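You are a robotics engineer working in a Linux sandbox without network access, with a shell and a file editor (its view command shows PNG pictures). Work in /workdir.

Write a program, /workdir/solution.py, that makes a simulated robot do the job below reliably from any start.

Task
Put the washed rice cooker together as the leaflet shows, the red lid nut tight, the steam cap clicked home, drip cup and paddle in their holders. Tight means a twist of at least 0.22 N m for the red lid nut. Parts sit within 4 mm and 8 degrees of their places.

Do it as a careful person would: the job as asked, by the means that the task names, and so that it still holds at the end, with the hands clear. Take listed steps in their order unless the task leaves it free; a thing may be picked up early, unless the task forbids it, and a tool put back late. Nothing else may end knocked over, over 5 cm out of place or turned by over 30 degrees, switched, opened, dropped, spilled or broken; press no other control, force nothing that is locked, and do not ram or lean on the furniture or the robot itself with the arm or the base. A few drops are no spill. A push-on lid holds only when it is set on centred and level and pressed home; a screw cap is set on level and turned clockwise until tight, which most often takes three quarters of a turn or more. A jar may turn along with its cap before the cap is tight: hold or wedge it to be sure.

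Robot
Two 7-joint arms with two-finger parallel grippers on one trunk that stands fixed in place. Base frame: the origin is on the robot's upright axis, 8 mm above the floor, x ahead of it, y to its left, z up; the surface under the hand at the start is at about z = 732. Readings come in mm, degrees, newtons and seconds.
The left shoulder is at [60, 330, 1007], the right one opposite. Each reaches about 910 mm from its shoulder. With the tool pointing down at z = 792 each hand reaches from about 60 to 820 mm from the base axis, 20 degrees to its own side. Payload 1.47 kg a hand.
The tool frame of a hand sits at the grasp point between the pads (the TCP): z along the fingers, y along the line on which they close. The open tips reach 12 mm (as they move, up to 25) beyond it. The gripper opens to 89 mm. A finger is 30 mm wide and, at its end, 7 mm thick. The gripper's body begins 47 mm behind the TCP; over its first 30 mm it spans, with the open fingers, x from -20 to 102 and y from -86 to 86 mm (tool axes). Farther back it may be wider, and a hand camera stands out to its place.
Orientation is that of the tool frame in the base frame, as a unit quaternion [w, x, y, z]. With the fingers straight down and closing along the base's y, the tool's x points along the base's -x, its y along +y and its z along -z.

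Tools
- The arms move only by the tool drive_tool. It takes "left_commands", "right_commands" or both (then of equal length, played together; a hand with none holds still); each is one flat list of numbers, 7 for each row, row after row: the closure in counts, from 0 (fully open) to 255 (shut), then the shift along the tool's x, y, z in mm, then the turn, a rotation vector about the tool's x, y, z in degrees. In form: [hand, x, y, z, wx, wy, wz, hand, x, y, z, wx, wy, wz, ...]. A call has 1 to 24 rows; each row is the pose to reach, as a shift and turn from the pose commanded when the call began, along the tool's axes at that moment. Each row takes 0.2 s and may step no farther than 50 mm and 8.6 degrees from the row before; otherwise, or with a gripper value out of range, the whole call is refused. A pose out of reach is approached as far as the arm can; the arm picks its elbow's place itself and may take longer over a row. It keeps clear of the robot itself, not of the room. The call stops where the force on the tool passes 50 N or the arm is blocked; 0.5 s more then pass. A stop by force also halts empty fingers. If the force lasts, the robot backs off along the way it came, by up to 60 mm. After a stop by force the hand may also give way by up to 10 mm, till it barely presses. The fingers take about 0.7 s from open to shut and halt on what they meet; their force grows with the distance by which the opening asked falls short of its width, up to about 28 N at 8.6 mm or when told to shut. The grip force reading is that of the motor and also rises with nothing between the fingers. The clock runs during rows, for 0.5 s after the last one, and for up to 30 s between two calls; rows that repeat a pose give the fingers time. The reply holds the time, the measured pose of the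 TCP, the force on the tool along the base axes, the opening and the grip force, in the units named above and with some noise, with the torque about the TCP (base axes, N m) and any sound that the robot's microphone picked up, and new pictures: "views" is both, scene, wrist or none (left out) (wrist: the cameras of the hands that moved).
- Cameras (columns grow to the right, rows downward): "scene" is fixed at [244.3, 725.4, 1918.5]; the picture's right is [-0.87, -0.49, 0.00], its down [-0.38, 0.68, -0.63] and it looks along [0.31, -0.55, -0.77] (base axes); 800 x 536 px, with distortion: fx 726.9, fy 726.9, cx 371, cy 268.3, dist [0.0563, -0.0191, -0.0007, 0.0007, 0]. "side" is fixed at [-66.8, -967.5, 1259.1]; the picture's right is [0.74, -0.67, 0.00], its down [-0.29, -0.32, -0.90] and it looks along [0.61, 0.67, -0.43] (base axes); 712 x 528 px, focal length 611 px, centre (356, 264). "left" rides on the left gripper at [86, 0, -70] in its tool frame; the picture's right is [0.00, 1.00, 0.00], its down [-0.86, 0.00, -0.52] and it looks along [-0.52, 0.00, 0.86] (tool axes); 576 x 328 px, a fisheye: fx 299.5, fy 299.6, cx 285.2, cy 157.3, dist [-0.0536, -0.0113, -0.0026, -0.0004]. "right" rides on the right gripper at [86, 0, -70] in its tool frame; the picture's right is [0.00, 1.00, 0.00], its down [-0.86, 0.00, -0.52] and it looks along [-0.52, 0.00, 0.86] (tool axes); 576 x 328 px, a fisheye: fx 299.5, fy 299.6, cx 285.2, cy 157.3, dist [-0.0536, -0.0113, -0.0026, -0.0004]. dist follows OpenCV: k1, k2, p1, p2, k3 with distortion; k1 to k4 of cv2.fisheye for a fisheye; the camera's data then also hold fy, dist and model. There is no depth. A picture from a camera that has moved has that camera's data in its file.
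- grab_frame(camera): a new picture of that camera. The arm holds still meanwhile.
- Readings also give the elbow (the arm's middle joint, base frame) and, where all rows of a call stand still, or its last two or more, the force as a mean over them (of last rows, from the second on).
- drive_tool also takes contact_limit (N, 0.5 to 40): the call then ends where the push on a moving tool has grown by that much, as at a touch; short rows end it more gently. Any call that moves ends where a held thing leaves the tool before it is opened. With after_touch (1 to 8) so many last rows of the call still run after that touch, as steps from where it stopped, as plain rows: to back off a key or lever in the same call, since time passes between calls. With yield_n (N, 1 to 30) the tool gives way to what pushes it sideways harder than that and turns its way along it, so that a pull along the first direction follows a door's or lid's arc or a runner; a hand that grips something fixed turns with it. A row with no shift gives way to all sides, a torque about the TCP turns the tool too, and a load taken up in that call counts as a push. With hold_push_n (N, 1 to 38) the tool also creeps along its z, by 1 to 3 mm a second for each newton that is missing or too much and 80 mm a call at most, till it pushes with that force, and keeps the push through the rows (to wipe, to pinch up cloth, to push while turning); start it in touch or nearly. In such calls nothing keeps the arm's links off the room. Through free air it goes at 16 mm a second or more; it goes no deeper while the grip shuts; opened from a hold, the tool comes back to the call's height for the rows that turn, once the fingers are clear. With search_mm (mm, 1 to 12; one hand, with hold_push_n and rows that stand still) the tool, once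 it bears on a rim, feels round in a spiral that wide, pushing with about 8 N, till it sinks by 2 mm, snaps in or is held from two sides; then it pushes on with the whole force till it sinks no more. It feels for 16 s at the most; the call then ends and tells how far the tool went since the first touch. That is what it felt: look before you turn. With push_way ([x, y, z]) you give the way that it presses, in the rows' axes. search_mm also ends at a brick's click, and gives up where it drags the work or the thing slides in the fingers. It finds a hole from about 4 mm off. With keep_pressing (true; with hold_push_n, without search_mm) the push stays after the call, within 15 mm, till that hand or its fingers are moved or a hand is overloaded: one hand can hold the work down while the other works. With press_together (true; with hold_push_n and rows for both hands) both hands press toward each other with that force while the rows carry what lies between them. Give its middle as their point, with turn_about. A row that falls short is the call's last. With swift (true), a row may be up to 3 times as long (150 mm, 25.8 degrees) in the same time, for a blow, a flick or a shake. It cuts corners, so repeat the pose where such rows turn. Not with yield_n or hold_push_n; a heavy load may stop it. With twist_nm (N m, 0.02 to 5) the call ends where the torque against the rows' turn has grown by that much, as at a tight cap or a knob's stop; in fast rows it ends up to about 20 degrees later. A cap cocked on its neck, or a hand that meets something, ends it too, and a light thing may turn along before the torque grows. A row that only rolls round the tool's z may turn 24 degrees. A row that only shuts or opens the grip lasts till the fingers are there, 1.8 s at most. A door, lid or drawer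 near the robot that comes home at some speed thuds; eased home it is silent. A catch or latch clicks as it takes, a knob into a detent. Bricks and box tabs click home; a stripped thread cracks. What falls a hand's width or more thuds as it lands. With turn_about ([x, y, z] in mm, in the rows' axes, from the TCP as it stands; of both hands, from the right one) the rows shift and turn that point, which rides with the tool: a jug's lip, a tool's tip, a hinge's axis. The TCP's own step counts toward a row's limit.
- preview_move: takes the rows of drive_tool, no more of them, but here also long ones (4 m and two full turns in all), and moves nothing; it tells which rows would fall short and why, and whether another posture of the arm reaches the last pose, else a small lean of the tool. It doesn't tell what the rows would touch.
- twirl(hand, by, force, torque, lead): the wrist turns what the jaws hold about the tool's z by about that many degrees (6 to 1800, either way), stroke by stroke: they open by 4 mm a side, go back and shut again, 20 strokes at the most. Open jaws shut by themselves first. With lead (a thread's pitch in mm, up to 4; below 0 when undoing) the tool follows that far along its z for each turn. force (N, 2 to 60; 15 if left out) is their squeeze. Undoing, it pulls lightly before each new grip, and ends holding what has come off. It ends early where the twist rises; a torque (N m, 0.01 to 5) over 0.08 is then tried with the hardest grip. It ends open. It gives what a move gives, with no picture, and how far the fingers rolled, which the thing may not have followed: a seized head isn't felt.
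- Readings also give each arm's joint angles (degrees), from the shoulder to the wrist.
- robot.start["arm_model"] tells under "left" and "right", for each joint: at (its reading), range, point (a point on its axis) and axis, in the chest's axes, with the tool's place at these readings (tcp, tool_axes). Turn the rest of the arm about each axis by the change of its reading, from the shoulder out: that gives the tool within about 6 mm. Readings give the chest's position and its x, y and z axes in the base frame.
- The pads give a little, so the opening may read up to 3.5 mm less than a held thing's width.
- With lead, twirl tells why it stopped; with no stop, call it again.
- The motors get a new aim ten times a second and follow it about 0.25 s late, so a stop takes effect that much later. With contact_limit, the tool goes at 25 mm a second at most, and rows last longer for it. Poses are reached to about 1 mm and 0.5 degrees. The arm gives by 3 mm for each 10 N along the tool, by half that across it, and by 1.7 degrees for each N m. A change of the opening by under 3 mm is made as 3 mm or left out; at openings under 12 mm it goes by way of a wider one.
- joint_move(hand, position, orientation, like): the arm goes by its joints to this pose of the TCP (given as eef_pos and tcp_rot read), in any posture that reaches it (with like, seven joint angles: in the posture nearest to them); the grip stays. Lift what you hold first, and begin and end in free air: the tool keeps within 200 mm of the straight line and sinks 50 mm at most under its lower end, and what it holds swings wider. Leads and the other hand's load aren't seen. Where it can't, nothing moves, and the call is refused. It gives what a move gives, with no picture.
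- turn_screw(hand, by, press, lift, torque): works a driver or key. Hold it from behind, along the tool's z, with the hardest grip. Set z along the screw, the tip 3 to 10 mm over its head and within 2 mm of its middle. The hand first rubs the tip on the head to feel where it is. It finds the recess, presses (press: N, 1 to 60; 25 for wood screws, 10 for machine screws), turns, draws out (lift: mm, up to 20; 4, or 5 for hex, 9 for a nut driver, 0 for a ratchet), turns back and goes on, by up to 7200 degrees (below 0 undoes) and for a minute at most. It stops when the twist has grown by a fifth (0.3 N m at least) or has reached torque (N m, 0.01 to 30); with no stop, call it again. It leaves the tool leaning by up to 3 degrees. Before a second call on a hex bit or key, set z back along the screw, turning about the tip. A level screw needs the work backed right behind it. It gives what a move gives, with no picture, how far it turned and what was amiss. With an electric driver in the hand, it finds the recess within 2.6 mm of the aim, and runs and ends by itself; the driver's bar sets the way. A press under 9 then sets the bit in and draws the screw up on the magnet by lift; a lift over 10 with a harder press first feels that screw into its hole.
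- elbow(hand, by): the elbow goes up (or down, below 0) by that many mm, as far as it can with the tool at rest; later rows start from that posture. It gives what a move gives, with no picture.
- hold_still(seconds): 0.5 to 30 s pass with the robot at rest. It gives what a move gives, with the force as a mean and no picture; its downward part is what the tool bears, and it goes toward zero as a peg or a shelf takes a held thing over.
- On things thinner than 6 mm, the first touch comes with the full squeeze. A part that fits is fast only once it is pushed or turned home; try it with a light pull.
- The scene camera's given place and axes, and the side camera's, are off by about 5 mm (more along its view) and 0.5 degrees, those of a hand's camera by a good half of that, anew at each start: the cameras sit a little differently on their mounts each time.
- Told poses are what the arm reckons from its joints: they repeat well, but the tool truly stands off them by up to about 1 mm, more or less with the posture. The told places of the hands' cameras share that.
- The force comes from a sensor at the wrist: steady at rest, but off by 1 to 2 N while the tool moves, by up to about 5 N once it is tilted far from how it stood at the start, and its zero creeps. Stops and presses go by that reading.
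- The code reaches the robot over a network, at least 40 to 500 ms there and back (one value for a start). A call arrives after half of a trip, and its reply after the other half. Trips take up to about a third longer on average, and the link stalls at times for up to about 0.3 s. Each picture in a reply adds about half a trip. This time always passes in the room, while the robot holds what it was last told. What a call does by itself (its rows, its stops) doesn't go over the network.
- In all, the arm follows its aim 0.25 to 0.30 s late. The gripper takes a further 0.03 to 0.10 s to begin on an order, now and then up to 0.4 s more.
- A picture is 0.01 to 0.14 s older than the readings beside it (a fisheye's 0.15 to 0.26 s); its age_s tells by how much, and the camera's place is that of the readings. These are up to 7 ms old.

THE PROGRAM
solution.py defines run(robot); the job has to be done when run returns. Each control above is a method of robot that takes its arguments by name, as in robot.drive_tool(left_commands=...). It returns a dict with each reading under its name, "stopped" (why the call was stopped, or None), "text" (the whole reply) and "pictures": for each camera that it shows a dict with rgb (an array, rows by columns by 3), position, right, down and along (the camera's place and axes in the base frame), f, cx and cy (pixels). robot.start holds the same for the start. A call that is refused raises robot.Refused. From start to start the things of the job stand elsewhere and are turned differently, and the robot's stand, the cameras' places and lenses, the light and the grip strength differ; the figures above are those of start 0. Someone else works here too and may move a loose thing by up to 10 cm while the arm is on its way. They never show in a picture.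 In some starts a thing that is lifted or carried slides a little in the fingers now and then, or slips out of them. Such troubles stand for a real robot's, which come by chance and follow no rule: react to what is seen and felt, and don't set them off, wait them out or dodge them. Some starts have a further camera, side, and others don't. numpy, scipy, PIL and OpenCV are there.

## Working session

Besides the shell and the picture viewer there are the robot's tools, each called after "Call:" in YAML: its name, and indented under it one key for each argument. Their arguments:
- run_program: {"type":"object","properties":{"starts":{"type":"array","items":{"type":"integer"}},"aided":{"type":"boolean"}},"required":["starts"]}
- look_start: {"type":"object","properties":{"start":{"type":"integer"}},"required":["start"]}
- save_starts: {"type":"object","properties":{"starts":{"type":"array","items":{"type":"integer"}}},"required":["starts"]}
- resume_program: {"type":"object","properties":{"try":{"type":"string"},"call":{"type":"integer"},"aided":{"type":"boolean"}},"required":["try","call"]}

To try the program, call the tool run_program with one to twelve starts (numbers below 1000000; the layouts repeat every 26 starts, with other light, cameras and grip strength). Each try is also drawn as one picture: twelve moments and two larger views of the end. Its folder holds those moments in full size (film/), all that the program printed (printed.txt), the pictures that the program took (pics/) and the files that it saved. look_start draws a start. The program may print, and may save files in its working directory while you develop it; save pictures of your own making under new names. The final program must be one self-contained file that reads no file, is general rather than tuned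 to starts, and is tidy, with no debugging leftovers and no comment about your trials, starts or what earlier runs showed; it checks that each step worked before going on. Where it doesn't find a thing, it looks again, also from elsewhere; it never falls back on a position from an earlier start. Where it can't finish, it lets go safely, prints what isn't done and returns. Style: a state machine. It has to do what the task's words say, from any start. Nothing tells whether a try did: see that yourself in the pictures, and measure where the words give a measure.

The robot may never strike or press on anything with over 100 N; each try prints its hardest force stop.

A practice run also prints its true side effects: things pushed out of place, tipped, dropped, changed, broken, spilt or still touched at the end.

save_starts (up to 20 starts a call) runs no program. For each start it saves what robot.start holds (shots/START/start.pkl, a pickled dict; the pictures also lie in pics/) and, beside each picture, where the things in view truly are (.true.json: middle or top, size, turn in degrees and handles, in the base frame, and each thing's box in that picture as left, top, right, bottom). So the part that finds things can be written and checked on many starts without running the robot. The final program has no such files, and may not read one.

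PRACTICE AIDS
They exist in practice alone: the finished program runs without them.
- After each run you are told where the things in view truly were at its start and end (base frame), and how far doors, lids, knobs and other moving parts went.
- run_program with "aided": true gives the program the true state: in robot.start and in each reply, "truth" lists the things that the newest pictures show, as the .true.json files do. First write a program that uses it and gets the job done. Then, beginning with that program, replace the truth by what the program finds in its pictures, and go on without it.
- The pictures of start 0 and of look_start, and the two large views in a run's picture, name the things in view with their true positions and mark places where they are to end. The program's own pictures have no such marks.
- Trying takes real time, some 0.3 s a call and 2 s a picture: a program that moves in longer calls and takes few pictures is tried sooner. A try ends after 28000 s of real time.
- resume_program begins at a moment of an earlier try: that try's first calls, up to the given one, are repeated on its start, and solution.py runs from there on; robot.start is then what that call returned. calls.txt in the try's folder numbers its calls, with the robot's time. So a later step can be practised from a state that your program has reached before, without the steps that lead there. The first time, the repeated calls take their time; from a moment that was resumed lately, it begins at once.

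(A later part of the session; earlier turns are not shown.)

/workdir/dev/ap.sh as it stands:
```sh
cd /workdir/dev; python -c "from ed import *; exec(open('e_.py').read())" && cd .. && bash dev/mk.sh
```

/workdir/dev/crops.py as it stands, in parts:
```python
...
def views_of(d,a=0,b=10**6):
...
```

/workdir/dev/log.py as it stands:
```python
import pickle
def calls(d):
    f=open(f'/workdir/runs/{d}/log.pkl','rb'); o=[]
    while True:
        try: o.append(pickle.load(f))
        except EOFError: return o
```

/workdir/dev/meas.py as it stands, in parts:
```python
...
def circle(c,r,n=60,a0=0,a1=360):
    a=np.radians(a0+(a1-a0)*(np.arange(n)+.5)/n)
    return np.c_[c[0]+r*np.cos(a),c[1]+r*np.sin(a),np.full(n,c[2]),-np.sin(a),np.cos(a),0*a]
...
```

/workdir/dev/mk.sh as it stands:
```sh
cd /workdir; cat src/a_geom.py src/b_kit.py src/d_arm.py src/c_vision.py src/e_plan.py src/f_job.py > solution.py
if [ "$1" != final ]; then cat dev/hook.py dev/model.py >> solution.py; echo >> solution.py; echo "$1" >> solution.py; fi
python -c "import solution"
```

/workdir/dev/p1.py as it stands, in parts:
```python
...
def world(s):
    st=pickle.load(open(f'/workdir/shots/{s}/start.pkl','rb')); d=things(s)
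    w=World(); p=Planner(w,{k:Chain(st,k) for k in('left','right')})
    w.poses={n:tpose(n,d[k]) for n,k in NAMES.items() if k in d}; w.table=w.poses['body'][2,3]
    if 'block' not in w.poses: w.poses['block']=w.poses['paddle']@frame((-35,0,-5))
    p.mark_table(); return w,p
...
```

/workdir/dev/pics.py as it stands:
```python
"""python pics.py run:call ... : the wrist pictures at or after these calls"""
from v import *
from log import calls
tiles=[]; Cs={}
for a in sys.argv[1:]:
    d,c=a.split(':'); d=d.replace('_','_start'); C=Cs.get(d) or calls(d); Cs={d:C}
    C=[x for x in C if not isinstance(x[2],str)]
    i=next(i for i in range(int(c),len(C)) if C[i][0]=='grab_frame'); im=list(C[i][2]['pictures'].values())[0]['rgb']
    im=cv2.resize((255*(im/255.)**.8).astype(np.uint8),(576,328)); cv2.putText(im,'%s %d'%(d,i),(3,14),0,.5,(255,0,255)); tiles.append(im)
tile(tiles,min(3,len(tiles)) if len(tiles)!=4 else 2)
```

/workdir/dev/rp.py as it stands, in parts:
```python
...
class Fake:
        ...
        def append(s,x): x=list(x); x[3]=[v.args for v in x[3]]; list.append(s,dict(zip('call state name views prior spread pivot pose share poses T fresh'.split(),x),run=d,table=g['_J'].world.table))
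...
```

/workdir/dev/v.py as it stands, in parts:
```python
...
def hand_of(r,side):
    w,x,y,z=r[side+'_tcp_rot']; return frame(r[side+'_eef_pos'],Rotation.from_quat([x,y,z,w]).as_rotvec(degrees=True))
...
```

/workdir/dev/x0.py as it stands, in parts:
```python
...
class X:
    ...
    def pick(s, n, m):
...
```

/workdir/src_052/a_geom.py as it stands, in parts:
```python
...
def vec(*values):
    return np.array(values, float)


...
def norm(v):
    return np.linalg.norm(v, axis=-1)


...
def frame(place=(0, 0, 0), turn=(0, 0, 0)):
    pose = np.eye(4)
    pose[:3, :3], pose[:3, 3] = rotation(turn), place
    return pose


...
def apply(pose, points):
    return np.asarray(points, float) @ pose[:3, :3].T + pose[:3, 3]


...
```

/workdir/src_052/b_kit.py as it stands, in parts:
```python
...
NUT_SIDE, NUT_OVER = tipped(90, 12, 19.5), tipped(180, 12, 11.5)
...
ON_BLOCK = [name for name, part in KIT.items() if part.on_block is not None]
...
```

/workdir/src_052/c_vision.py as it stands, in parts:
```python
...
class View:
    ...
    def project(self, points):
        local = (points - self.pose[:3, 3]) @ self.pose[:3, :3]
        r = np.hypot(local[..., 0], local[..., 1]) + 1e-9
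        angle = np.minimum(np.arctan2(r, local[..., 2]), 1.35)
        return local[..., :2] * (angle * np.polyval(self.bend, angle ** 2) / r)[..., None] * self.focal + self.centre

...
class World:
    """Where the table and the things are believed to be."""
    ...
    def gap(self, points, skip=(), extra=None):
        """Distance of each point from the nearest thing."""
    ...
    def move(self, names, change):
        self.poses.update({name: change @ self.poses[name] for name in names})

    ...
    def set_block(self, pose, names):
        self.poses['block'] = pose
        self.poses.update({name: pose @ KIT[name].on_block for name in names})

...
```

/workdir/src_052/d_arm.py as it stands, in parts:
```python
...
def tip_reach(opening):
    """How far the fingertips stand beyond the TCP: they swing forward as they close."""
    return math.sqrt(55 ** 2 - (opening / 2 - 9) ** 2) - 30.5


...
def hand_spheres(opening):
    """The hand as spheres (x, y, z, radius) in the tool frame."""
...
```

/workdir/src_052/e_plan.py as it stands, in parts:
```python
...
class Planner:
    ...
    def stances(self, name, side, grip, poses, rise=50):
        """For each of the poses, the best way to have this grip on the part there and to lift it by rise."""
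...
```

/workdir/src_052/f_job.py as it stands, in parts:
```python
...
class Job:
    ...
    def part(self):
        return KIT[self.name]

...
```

```bash
cd /workdir; cut -c1-190 runs/055_start145/printed.txt | tr -s ' ' | tail -n +14 | head -70
```

```text
 .27 r J [-20 -39 0 139 0 60 -1] [ 400.1 -460.3 1080.4] F [ 1.1 -0.3 -0.1] T-0.02 w 88.8 
 move left seat w 41 lean 12 cost 0.9 [ -8. 17. 0. 136. 26. 22. -76.] [28. 31. -0. 84. -2. 53. 7.]
== approach ['nut'] call 27 t 445 cpu 3
 .28 l J [-11 6 2 136 18 32 -70] [515.3 383.8 832.8] F [ 0.2 -0.2 -0.2] T0.00 w 88.8 
 track approach nut 0.00 d [ 0. -0. 0.] [ 0. 0. -0.] @[520. 380. 733.2] | prior @[520. 380. 733.2]
Trouble: the red lid nut is not where it was
== recover ['nut'] call 30 t 448 cpu 3
 .31 l [ 0. 9.4 0. -44. -0. -0. 0. ] [515.5 384.3 878.3] F [-0.3 -0.2 -0.3] T0.01 w 88.8 
== search ['nut'] call 31 t 449 cpu 3
 .32 l J [ -6 -16 0 137 0 37 0] [524.1 380.4 993.3] F [-0.5 0.6 0.1] T-0.03 w 88.8 
 .35 l J [ 32 -18 4 150 -63 65 125] [433.1 272. 953.1] F [0.2 2.5 0.6] T-0.17 w 88.8 
 .38 l J [ -47 -18 -2 150 64 65 -125] [412.1 466.7 953.4] F [-0.7 -1.4 -0.3] T0.19 w 88.8 
 track follow block 0.86 d [ 0.9 1. -1.4] [ 0. -0. -0.2] @[601.4 492.8 731.8] | prior @[601.1 491.5 733.2]
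 .41 l J [-23 -8 1 152 1 14 -1] [467.4 496. 873.4] F [-0.1 1. -0.2] T-0.05 w 88.8 
 .44 l J [ -2 1 11 151 -83 53 144] [450. 423.4 843.5] F [0.6 2.4 0.4] T-0.04 w 88.8 
 .47 l J [ -52 -7 -2 151 78 55 -136] [404. 535.6 883.3] F [-0.9 -0.6 0. ] T0.12 w 88.8 
 .48 l J [ -51 1 -2 151 83 54 -144] [403.8 535.7 843.2] F [-0.8 -0.6 -0.1] T0.12 w 88.8 
== plan ['nut'] call 50 t 484 cpu 7
 move left relay w 41 lean -125 cost 6.1 [ -42. 45. 0. 97. 38. 83. -152.] [ 9. 40. 0. 96. 5. 79. 6.]
== approach ['nut'] call 50 t 484 cpu 11
 .51 l J [ -44 40 0 94 37 90 -149] [481.5 530.5 820.1] F [-0.5 -2.9 -1. ] T0.05 w 88.8 
 track approach nut 0.72 d [0.7 0.3 0.3] [-0. -0. -0.] @[482.8 501.7 756. ] | prior @[482.1 501.4 755.7]
== grasp ['nut'] call 53 t 492 cpu 11
 .54 l [97. -0. -0. -0. -0. 0. -0.] [481.4 530.6 820.3] F [-0.4 -2.9 -1.2] T0.05 w 54.8 
 .55 l [ 97. -10.6 -0.7 32. -0. 0. 0. ] [482.8 510.6 793.3] F [-0.3 -2.6 -1.2] T0.03 w 54.8 
 .56 l [ 97. -26.3 -0. 18.4 0. -0. -0. ] {'contact_limit': 4} [482.5 510.4 766.7] F [-0.3 -2.6 -0.5] T0.02 w 54.8 stopped in row 9 (left hand): the force on the tool changed b
 .57 l [97. -4.5 0. 3.2 0. -0. -0. ] {'contact_limit': 4} [482.6 510.5 766.7] F [-0.4 -2.8 -0.6] T0.03 w 54.8 stopped in row 2 (left hand): the force on the tool changed by as mu
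Trouble: the fingers met something on their way to the red lid nut
== recover ['nut'] call 57 t 498 cpu 11
 .58 l [ 97. 37. -0.1 -25.7 0. -0. -0. ] [482.7 510. 811.3] F [-0.2 -2.8 -1.4] T0.02 w 54.8 
== search ['nut'] call 58 t 500 cpu 11
 .59 l J [-23 -17 1 138 0 37 0] [486.1 502.3 993.1] F [0. 0.8 0.3] T-0.04 w 54.8 
 .60 l [ 0. -0. -0. 0. -0. 0. 0.] [486.5 503.7 993.3] F [0. 0.7 0.3] T-0.04 w 88.8 
 .63 l J [ 18 -19 3 151 -63 65 125] [429.1 374. 953.6] F [0.6 2.5 0.4] T-0.05 w 88.8 
 .66 l J [ -64 -19 -1 151 63 66 -125] [355. 555.7 953.3] F [-0.7 -0.7 -0.2] T0.11 w 88.8 
 track follow block 1.00 d [ 0.5 -0.6 -1.5] [-0. -0. -0.8] @[601.9 491.3 731.7] | prior @[601.1 491.5 733.2]
 .69 l J [-24 -8 2 152 0 14 0] [466.8 494.9 873.3] F [0. 0.7 0.1] T-0.04 w 88.8 
 .72 l J [-10 1 19 151 -83 53 145] [448.9 422.6 843.1] F [0.4 2.4 0.5] T-0.08 w 88.8 
 .75 l J [ -48 -7 -5 152 78 54 -136] [403.6 534.7 883.2] F [-0.6 -0.4 -0.3] T0.07 w 88.8 
 .76 l J [ -48 0 -5 151 83 53 -145] [403.7 534.4 843.5] F [-0.9 -0.4 -0.1] T0.09 w 88.8 
== plan ['nut'] call 78 t 537 cpu 16
 move left relay w 41 lean -118 cost 6.5 [ -44. 49. 0. 94. 42. 89. -153.] [ 9. 34. 0. 105. 5. 69. 7.]
== approach ['nut'] call 78 t 537 cpu 20
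 .79 l J [ -46 44 -1 91 41 95 -150] [480.2 532.3 815.8] F [-0.4 -3. -1.3] T0.05 w 88.8 
 track approach nut 0.73 d [0.5 0.1 0.4] [-0. 0. 0.] @[482.8 501.4 755.9] | prior @[482.3 501.4 755.6]
== grasp ['nut'] call 81 t 546 cpu 20
 .82 l [97. -0. -0. 0. 0. 0. -0.] [480.3 532.2 815.8] F [-0.4 -3. -1.2] T0.05 w 54.8 
 .83 l [ 97. -11.2 -0.5 30.9 0. 0. -0. ] [482.3 510.4 791.1] F [-0.3 -2.7 -1.1] T0.04 w 54.8 
 .84 l [ 97. -27.8 0. 14.8 0. -0. 0. ] {'contact_limit': 4} [482.6 511. 765.7] F [-0.4 -3.1 -0.4] T0.02 w 54.8 stopped in row 8 (left hand): the force on the tool changed b
 .85 l [97. -5.4 0. 2.9 0. -0. 0. ] {'contact_limit': 4} [482.6 511.1 765.7] F [-0.7 -3. -0.8] T0.05 w 54.8 stopped in row 2 (left hand): the force on the tool changed by as mu
Trouble: the fingers met something on their way to the red lid nut
== recover ['nut'] call 85 t 552 cpu 20
 .86 l [ 97. 39.8 -0.1 -21.1 -0. 0. 0. ] [482.4 510.8 811.1] F [-0.3 -3. -1.4] T0.04 w 54.8 
== search ['nut'] call 86 t 553 cpu 20
 .87 l J [-23 -17 1 138 1 37 0] [486.5 503. 993.5] F [0.1 0.7 0.3] T-0.05 w 54.8 
 .88 l [ 0. 0. -0. 0. -0. 0. -0.] [486.5 502.9 993.4] F [ 0.3 0.7 -0.1] T-0.04 w 88.8 
 .91 l J [ 18 -19 3 151 -63 66 125] [428.8 373.7 953. ] F [0.7 2.7 0.4] T-0.06 w 88.8 
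 .94 l J [ -64 -19 -1 151 63 66 -125] [355.5 554.8 953.4] F [-0.8 -0.8 -0.3] T0.12 w 88.8 
 track follow block 0.91 d [ 0.6 -0.4 -1.5] [-0. -0. -1.] @[601.8 491.4 731.7] | prior @[601.1 491.5 733.2]
 .97 l J [-23 -8 1 152 0 15 0] [466.5 494.7 873.4] F [0. 0.8 0.1] T-0.05 w 88.8 
 .100 l J [ -3 0 12 151 -83 53 144] [448.3 422.7 844. ] F [0.8 2.8 0.5] T-0.04 w 88.8 
 .103 l J [ -50 -7 -3 152 77 54 -136] [402.9 534.8 883.5] F [-0.8 -0.7 -0.2] T0.10 w 88.8 
 .104 l J [ -50 0 -3 151 83 53 -145] [402.7 534.1 843.2] F [-0.5 -0.8 -0.2] T0.11 w 88.8 
== plan ['nut'] call 106 t 591 cpu 26
 move left relay w 41 lean -125 cost 6.7 [ -43. 43. 0. 101. 41. 80. -151.] [ 9. 40. 0. 96. 5. 79. 6.]
== approach ['nut'] call 106 t 591 cpu 31
 .107 l J [ -45 37 0 99 39 87 -148] [480. 530.1 819.8] F [-0.3 -2.7 -0.8] T0.06 w 88.8 
 track approach nut 0.82 d [ 0.5 -0.1 0.4] [-0. -0. -0.] @[482.7 501.4 755.4] | prior @[482.2 501.4 755. ]
== grasp ['nut'] call 109 t 602 cpu 31
 .110 l [97. 0. 0. -0. 0. 0. -0.] [479.7 530.2 819.8] F [-0.5 -2.9 -1.3] T0.07 w 54.8 
```

```bash
cd /workdir/dev; cat > rib.py <<'E'
from v import *
from crops import views_of
T=[]
for d,c,w in (('051_start132',41,13.3),('055_start145',52,88.8)):
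    v=views_of(d,c,c+2)[0]; from log import calls
    rgb=[r for k,kw,r in calls(d) if not isinstance(r,str)][int(v.name)]['pictures']['left']['rgb']
    Z=5; im=cv2.resize(((rgb[...,::-1]/255.)**.45*255).astype(np.uint8),None,fx=Z,fy=Z,interpolation=cv2.INTER_CUBIC); tip=tip_reach(w)
    for s in (-1,1):
        for th in (8,12,16,20):
            for b in (0,5,10,15,20,30):
                p=(v.project(apply(v.hand,(6.3,s*(w/2+th),tip-b)))+.5)*Z; cv2.circle(im,tuple(p.astype(int).tolist()),2,(0,255,255) if b%10==0 else (0,0,255),-1)
    p=(v.project(apply(v.hand,(6.3,w/2+8,tip-15)))*Z).astype(int); T.append(im[p[1]-220:p[1]+260,p[0]-250:p[0]+250])
cv2.imwrite('a.png',np.hstack(T))
E
timeout 200 python -u rib.py
```

```text
(no output)
```

View /workdir/dev/a.png

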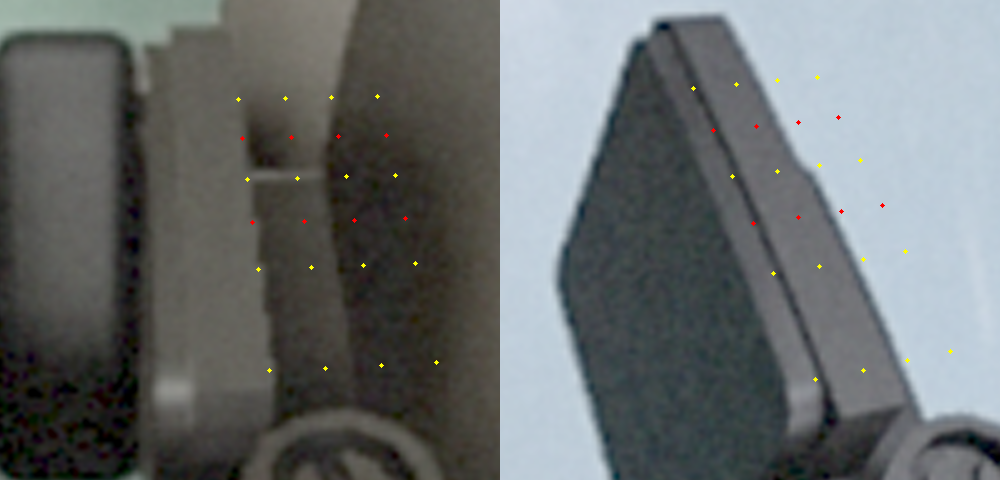

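```bash
cd /workdir/dev; cat p1.py; cat p7.py; cat v.py | head -20; nproc
```

```text
from v import *
exec(open('/workdir/src/e_plan.py').read())
def world(s):
    st=pickle.load(open(f'/workdir/shots/{s}/start.pkl','rb')); d=things(s)
    w=World(); p=Planner(w,{k:Chain(st,k) for k in('left','right')})
    w.poses={n:tpose(n,d[k]) for n,k in NAMES.items() if k in d}; w.table=w.poses['body'][2,3]
    if 'block' not in w.poses: w.poses['block']=w.poses['paddle']@frame((-35,0,-5))
    p.mark_table(); return w,p
if __name__=='__main__':
  for s in range(int(sys.argv[1]),int(sys.argv[2])):
    w,p=world(s); o=[]; t=time.time()
    for n in ORDER:
        goal=w.seat_of(n)
        if n in sys.argv[3:] or len(sys.argv)==3:
          o.append(n+':')
          for k in range(3):
            try: m=p.next_move(n,goal,[])
            except Trouble: o[-1]+='--'; break
            o[-1]+=f'{m.side[0]}{(180-tilt_of(m.grip.pose))*np.sign(m.grip.pose[2,0]+1e-6):.0f}'+(f'w{m.grip.hold.width:.0f}h{bearing(m.grip.pose[:3,1])+90:.0f}' if n=='cup' else '')+f'/{m.cost:.0f}'+'!'*int(min(m.pick.joints[5],m.put.joints[5])<10); w.poses[n]=m.put.pose
            if m.kind=='seat': break
            o[-1]+='>'
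        w.poses[n]=goal
    print(s,*o,'%.1f'%(time.time()-t))
"""share of fallen poses with a plan: python p7.py seed count parts"""
from p1 import *
for n in sys.argv[3:]:
  for ri,rest in enumerate(KIT[n].rests or [frame()]):
    rng=np.random.default_rng(int(sys.argv[1])); o=[]; t=time.time(); N=int(sys.argv[2])
    for k in range(N):
        s=rng.integers(26); w,p=world(s); a=w.poses[n][:3,3].copy()
        for m in ORDER[:ORDER.index(n)]: w.poses[m]=w.seat_of(m)
        goal=w.seat_of(n)
        while True:
            q=a+(goal[:3,3]-a)*rng.random()+rng.normal(0,110,3); q[2]=w.table
            w.poses[n]=frame(q,(0,0,rng.uniform(0,360)))@rest
            g=w.gap(apply(w.poses[n],KIT[n].hull),(n,)).min()
            if g>2 and 380<q[0]<1000: break
        try: m=p.next_move(n,goal,[])
        except Trouble: o.append('[%d g%.0f %.0f,%.0f r%.0f]'%(s,g,q[0],q[1],min(norm((q-c.shoulder)[:2]) for c in p.chains.values())))
    print(n,ri,'t%.0f'%tilt_of(rest),'%d/%d'%(len(o),N),*o[:7],'%.0fs'%(time.time()-t),flush=True)
import sys,time,pickle,glob,os; sys.path.insert(0,'/workdir/dev')
exec(''.join(open('/workdir/src/'+f).read() for f in('a_geom.py','b_kit.py','d_arm.py','c_vision.py')))
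from lay import things,NAMES
np.set_printoptions(precision=2,suppress=True,linewidth=200)
SHORT={v:k for k,v in NAMES.items()}
OFF={'body':(8.5,-2.5,0),'plate':(-9.5,0,0)}
def tpose(n,t): return frame((*t['centre'][:2],t['foot_top_z'][0]),(0,0,t['yaw']+90))@frame(OFF.get(n,(0,0,0)))
def hand_of(r,side):
    w,x,y,z=r[side+'_tcp_rot']; return frame(r[side+'_eef_pos'],Rotation.from_quat([x,y,z,w]).as_rotvec(degrees=True))
def raw(f):
    r=pickle.load(open(f,'rb')); side=list(r['pictures'])[0]
    if 'hand' not in r: r['hand']=hand_of(r,side); r['width']=r[side+'_width']
    r['side']=side; r['pic']=r['pictures'][side]; r['name']=f.split('/')[-2][1:3]+'_'+f.split('start')[-1].replace('/',':')[:-4]; return r
def load(*dirs):
    R=[raw(f) for d in dirs for f in sorted(glob.glob(f'/workdir/runs/{d}/*.pkl'))]; M={}; V=[]
    for side in('left','right'):
        P=[(r['pic'],r['hand']) for r in R if r['side']==side and r['width']>88.5]
        if P: M[side],sh=camera_mount(P[::max(1,len(P)//8)])
    for r in R:
        v=View(r['pic'],r['hand'],r['width'],M[r['side']]); v.rgb=r['pic']['rgb']; v.name=r['name']; v.r=r
2
```

```bash
cd /workdir/dev; (timeout 550 python -u p1.py 0 13 > o1.txt &  timeout 550 python -u p1.py 13 26 > o2.txt; wait); cat o1.txt o2.txt > before.txt; cat > e_.py <<'E'
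sub('d',"""    finger += [(x, pad + 6, tip - 28, 6) for x in (-10, 10)]
""","""    finger += [(x, pad + 11, tip - back, 4) for x in (-3, 3) for back in (13, 26)]
    finger += [(x, pad + 6, tip - 28, 6) for x in (-10, 10)]
""")
sub('e','''    def stances(self, name, side, grip, poses, rise=50):
        """For each of the poses, the best way to have this grip on the part there and to lift it by rise."""
''','''    def stances(self, name, side, grip, poses, rise=50, shunned=()):
        """For each of the poses, the best way to have this grip on the part there and to lift it by rise.

        The fingers rather keep away from where the shunned poses of the hand have them.
        """
''')
sub('e','''        found = []
        for pose, rows in zip(poses''','''        for hand in shunned:
            cost += 2 * ((norm((hands - hand)[:, :3, 3]) < 30) & (abs(hands[:, :3, 1] @ hand[:3, 1]) > .94))
        found = []
        for pose, rows in zip(poses''')
sub('e','''        hover = part.entry + part.sag
''','''        hover, tried = part.entry + part.sag, [move.pick.pose @ move.grip.pose for move in failed]
''')
sub('e',"[self.world.poses[name]])\n","[self.world.poses[name]], shunned=tried)\n")
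E
bash ap.sh; cd /workdir/dev;  (timeout 550 python -u p1.py 0 13 > o1.txt &  timeout 550 python -u p1.py 13 26 > o2.txt; wait); cat o1.txt o2.txt > after.txt; python - <<'E'
for a,b in zip(open('before.txt'),open('after.txt')):
    a,b=a.split(),b.split(); d=[x+' -> '+y for x,y in zip(a[1:-1],b[1:-1]) if x!=y]
    if d: print(a[0],*d)
E
head -3 after.txt
```

```text
0 pot:l50/9 insert:r15/0 gasket:r0/0 plate:r15/2 lid:r-15/2 nut:l40/2 cap:r30/2 pin:r30/2 weight:r15/1 paddle:r-63/4 cup:r15w50h90/4 9.3
1 pot:l40/7 insert:r22/1 gasket:r0/1 plate:r30/2 lid:r-15/2 nut:r12/1 cap:l45/4 pin:l30/2 weight:r30/1 paddle:l-63/4>r-63/3 cup:r30w22h-0/1>l30w50h90/3 12.5
2 pot:l50/9 insert:r22/1 gasket:r0/0 plate:r15/2 lid:r-15/2 nut:r12/0 cap:l45/4 pin:l30/2 weight:l45/3 paddle:l-63/5>r-63/2 cup:r30w22h-0/2>r15w50h90/1 14.0
```

```bash
cd /workdir; bash dev/mk.sh "_PRE=True; _ONLY=ORDER[5:6]; _KNOWN=dict(table=733.2,body=(641,22,-82),nut=(520,380,0),block=(601.1,491.5,-61),weight=(593,389,0),cup=(934,-373,-59))"
```

```text
(no output)
```

Call:
resume_program:
  try: "052_start145"
  call: 250
  aided: true

```text
start 145: the program ran to its end; ended at 739 s after 188 calls; force stops 0; side effects: none; picture: runs/056_start145/film.png
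truly, at the start (base frame, mm): rice cooker body middle [641.0, 22.0, 808.0], turned -82.0 degrees; inner pot middle [924.0, 248.0, 789.0], turned -76.0 degrees; steaming insert middle [661.0, 261.0, 764.0], turned -83.0 degrees; grey sealing gasket middle [651.0, -248.0, 740.0], turned -68.0 degrees; steel pressure plate middle [887.0, -204.0, 760.0], turned -77.0 degrees; cream lid shell middle [707.0, -471.0, 753.0], turned -84.0 degrees; pressure weight middle [593.0, 389.0, 746.0], turned -93.0 degrees; red float pin middle [554.0, 494.0, 753.0], turned -61.0 degrees; drip cup middle [934.0, -373.0, 757.0], turned -59.0 degrees; rice paddle middle [631.0, 507.0, 821.0], turned -61.0 degrees; red lid nut middle [535.0, 310.0, 745.0], turned -98.0 degrees; black steam cap middle [580.0, 457.0, 756.0], turned -61.0 degrees
truly, at the end (base frame, mm): rice cooker body middle [641.0, 22.0, 808.0], turned -82.0 degrees; inner pot middle [651.0, 21.0, 824.0], turned -83.0 degrees; grey sealing gasket middle [651.0, 21.0, 863.0], turned -92.0 degrees; steel pressure plate middle [660.0, 23.0, 891.0], turned -83.0 degrees; cream lid shell middle [650.0, 22.0, 893.0], turned -83.0 degrees; pressure weight middle [593.0, 389.0, 746.0], turned -93.0 degrees; red float pin middle [554.0, 494.0, 753.0], turned -61.0 degrees; drip cup middle [934.0, -373.0, 757.0], turned -59.0 degrees; rice paddle middle [631.0, 507.0, 821.0], turned -61.0 degrees; red lid nut middle [650.0, 21.0, 909.0], turned 38.0 degrees; black steam cap middle [582.0, 457.0, 756.0], turned -61.0 degrees; draining block middle [602.0, 492.0, 754.0], turned -61.0 degrees
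```

```bash
cd /workdir; grep -E "move|Trouble|place|END|Not|Error" runs/056_start145/printed.txt | tr -s ' ' | cut -c1-170
```

```text
 move left seat w 41 lean 12 cost 0.9 [ -8. 17. 0. 136. 26. 22. -76.] [28. 31. -0. 84. -2. 53. 7.]
Trouble: the red lid nut is not where it was
 move left relay w 41 lean -125 cost 6.1 [ -7. 54. -0. 79. -25. 97. 157.] [ 9. 40. 0. 96. 5. 79. 6.]
Trouble: the fingers met something on their way to the red lid nut
 move left relay w 41 lean -118 cost 6.8 [ -48. 37. -0. 117. 63. 72. -154.] [ 9. 34. 0. 105. 5. 69. 7.]
 move right seat w 41 lean -32 cost 7.1 [ 68. 54. -2. 83. -80. 51. 128.] [20. 39. 0. 74. 35. 63. 87.]
The red lid nut is in place.
END [] t739 cap 513.8/0 pin 453.8/0 weight 412.7/0 paddle 616.6/1 cup 603.8/0
```

```bash
cd /workdir; tr -s ' ' < runs/056_start145/printed.txt | cut -c1-150 | grep -v ' J ' | awk '/relay w 41 lean -125/{f=1} f{print; n++} n>24{exit}'; grep -n "pad + 11" src/d_arm.py; grep -n shunned src/e_plan.py
```

```text
 move left relay w 41 lean -125 cost 6.1 [ -7. 54. -0. 79. -25. 97. 157.] [ 9. 40. 0. 96. 5. 79. 6.]
== approach ['nut'] call 50 t 482 cpu 11
 track approach nut 0.80 d [ 0.9 -0.2 0.3] [ 0. 0. -0.] @[483. 501.3 755.7] | prior @[482.1 501.4 755.5]
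== grasp ['nut'] call 54 t 496 cpu 11
 .55 l [97. 0. 0. 0. -0. -0. 0.] [509.2 489.8 819.9] F [ 1.6 0.3 -0.4] T0.10 w 54.8 
 .56 l [ 97. -11. 0.2 31.6 -0. 0. 0. ] [491.3 497.9 792.7] F [ 1.8 0.2 -0.2] T0.10 w 54.8 
 .57 l [ 97. -26.1 0. 18.3 0. 0. -0. ] {'contact_limit': 4} [491. 497.8 766.4] F [1.6 0.6 0.1] T0.13 w 54.8 stopped in row 8 (left hand): the force on
 .58 l [97. -4.5 0. 3.2 -0. 0. 0. ] {'contact_limit': 4} [491.5 497.6 766.2] F [1.3 0.3 0.6] T0.08 w 54.8 stopped in row 2 (left hand): the force on t
Trouble: the fingers met something on their way to the red lid nut
== recover ['nut'] call 58 t 501 cpu 11
 .59 l [ 97. 36.7 -0.1 -26. -0. -0. -0. ] [490.9 497.9 810.7] F [ 1.2 0.3 -0.8] T0.09 w 54.8 
== search ['nut'] call 59 t 503 cpu 11
 .61 l [ 0. 0. 0. -0. -0. 0. 0.] [486.9 502.7 992.8] F [-0.1 0.8 0.2] T-0.05 w 88.8 
 track follow block 0.98 d [ 0.6 0.2 -1.4] [-0. -0. -0.1] @[601.5 492. 731.8] | prior @[601.1 491.5 733.2]
== plan ['nut'] call 79 t 540 cpu 16
 move left relay w 41 lean -118 cost 6.8 [ -48. 37. -0. 117. 63. 72. -154.] [ 9. 34. 0. 105. 5. 69. 7.]
== approach ['nut'] call 79 t 540 cpu 19
 track approach nut 0.83 d [ 0.2 -0.1 0.3] [-0. -0. -0.] @[482.4 501.5 755.4] | prior @[482.1 501.5 755.2]
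== grasp ['nut'] call 82 t 548 cpu 19
 .83 l [97. -0. -0. 0. -0. -0. 0.] [466.7 528.3 815.4] F [-0.8 -2.1 -0.7] T0.22 w 54.8 
 .84 l [ 97. -11.2 -0.2 31.1 -0. 0. 0. ] [478. 509. 791.] F [-0.8 -2.5 -0.8] T0.24 w 54.8 
 .85 l [97. -0.1 0.1 -0.4 0.1 -0.1 -0.2] [477.1 509.7 791.2] F [-0.7 -2.2 -0.8] T0.21 w 54.8 
 .86 l [97. 0.1 -0.2 0.3 -0.1 0.2 0.2] [478. 509.5 790.8] F [-0.8 -2.2 -1. ] T0.22 w 54.8 
 .87 l [ 97. -28. -0. 14.8 -0. -0. -0. ] {'contact_limit': 4} [478.1 509.5 759.5] F [-0.8 -2.4 -0.8] T0.24 w 54.8 
 .88 l [97. -0.3 0.3 0. -0.3 -0.2 0. ] [478.1 509.4 759.5] F [-0.7 -2.4 -0.8] T0.22 w 54.8 
33:    finger += [(x, pad + 11, tip - back, 4) for x in (-3, 3) for back in (13, 26)]
78:    def stances(self, name, side, grip, poses, rise=50, shunned=()):
81:        The fingers rather keep away from where the shunned poses of the hand have them.
93:        for hand in shunned:
164:            pick, = self.stances(name, side, grip, [self.world.poses[name]], shunned=tried)
```

```bash
cd /workdir/dev; cat > t_.py <<'E'
from p1 import *
from log import calls
w=World(); w.table=732.3
w.set_block(frame((601.8,491.8,732.3),(0,0,29)),ON_BLOCK); w.poses['weight']=frame((593,389,732.3)); w.poses['nut']=frame((482.6,501.4,732.3))@NUT_OVER
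for d,a,b in (('055_start145',55,57),('055_start145',83,85),('056_start145',56,58),('056_start145',86,88)):
    C=[r for k,kw,r in calls(d) if not isinstance(r,str)]; h=hand_of(C[b],'left')
    dF=vec(*C[b]['left_contact_force'])-C[a]['left_contact_force']; dT=vec(*C[b]['left_wrist_torque'])-C[a]['left_wrist_torque']
    print(d,b,'dF',dF,'dT',dT,'J',np.round(C[b]['left_joint angles'])); print('   ',C[b-1]['stopped'])
    S=hand_spheres(54.8); P=apply(h,S[:,:3]); o=[]
    for n in w.poses:
        g=w.gap(P,[m for m in w.poses if m!=n])-S[:,3]; i=g.argmin()
        if g[i]<20: print('    ',n,round(g[i],1),S[i],P[i].round())
    print('     table',round((P[:,2]-S[:,3]).min()-w.table,1))
E
timeout 200 python -u t_.py; python pics.py 056_145:53
```

```text
055_start145 57 dF [-0.1 -0.2  0.6] dT [ 0.06 -0.01  0.  ] J [ -43.   44.    1.   97.   38.   83. -151.]
    stopped in row 9 (left hand): the force on the tool changed by as much as was asked; the commanded pose now lies on the row's line, as far along as the tool got
     block 1.4 [ -3.   -38.4    8.33   4.  ] [521. 506. 760.]
     nut 7.5 [-12.    31.4   18.33   4.  ] [451. 502. 746.]
     table 10.0
055_start145 85 dF [-0.4 -0.3  0.3] dT [ 0.   -0.02  0.01] J [ -44.   48.    0.   94.   42.   89. -152.]
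    stopped in row 8 (left hand): the force on the tool changed by as much as was asked; the commanded pose now lies on the row's line, as far along as the tool got
     block 1.5 [ -3.   -38.4    8.33   4.  ] [521. 507. 759.]
     nut 7.1 [-12.    31.4   18.33   4.  ] [452. 499. 746.]
     table 10.2
056_start145 58 dF [-0.5  0.1  0.8] dT [-0.05 -0.08 -0.02] J [ -5.  54.  -4.  79. -23.  96. 156.]
    stopped in row 8 (left hand): the force on the tool changed by as much as was asked; the commanded pose now lies on the row's line, as far along as the tool got
     block 12.7 [-10.    37.4  -23.67   8.  ] [530. 522. 772.]
     cap 19.6 [   0.    0. -112.   42.] [575. 461. 831.]
     pin 17.1 [  0.  24. -68.  22.] [552. 497. 805.]
     paddle 8.5 [   0.    0. -165.   48.] [615. 443. 861.]
     nut 7.6 [-12.   -31.4   18.33   4.  ] [471. 472. 746.]
     table 9.5
056_start145 88 dF [ 0.1 -0.2  0.2] dT [0.02 0.01 0.  ] J [ -49.   37.    2.  117.   62.   71. -153.]
    None
     block 4.6 [ 12.   -31.4   18.33   4.  ] [516. 506. 761.]
     nut 7.5 [-12.    31.4   18.33   4.  ] [456. 485. 740.]
     table 3.9
```

View /workdir/dev/a.png

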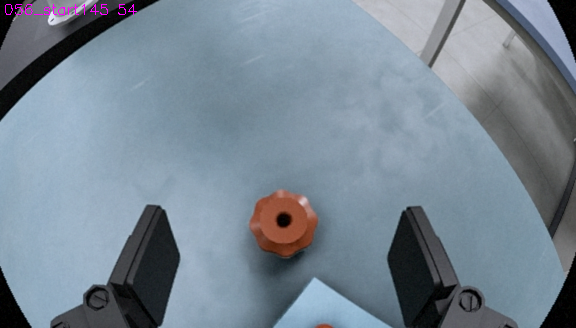

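```bash
cd /workdir; bash dev/mk.sh final; awk 'length>120{print FILENAME": "FNR}' solution.py; grep -c "_Rec\|pickle" solution.py; wc -l solution.py; rm -rf src_057; cp -r src src_057; md5sum solution.py
```

```text
0
1974 solution.py
7894cf9f3b347325fd11113e8902554d  solution.py
```

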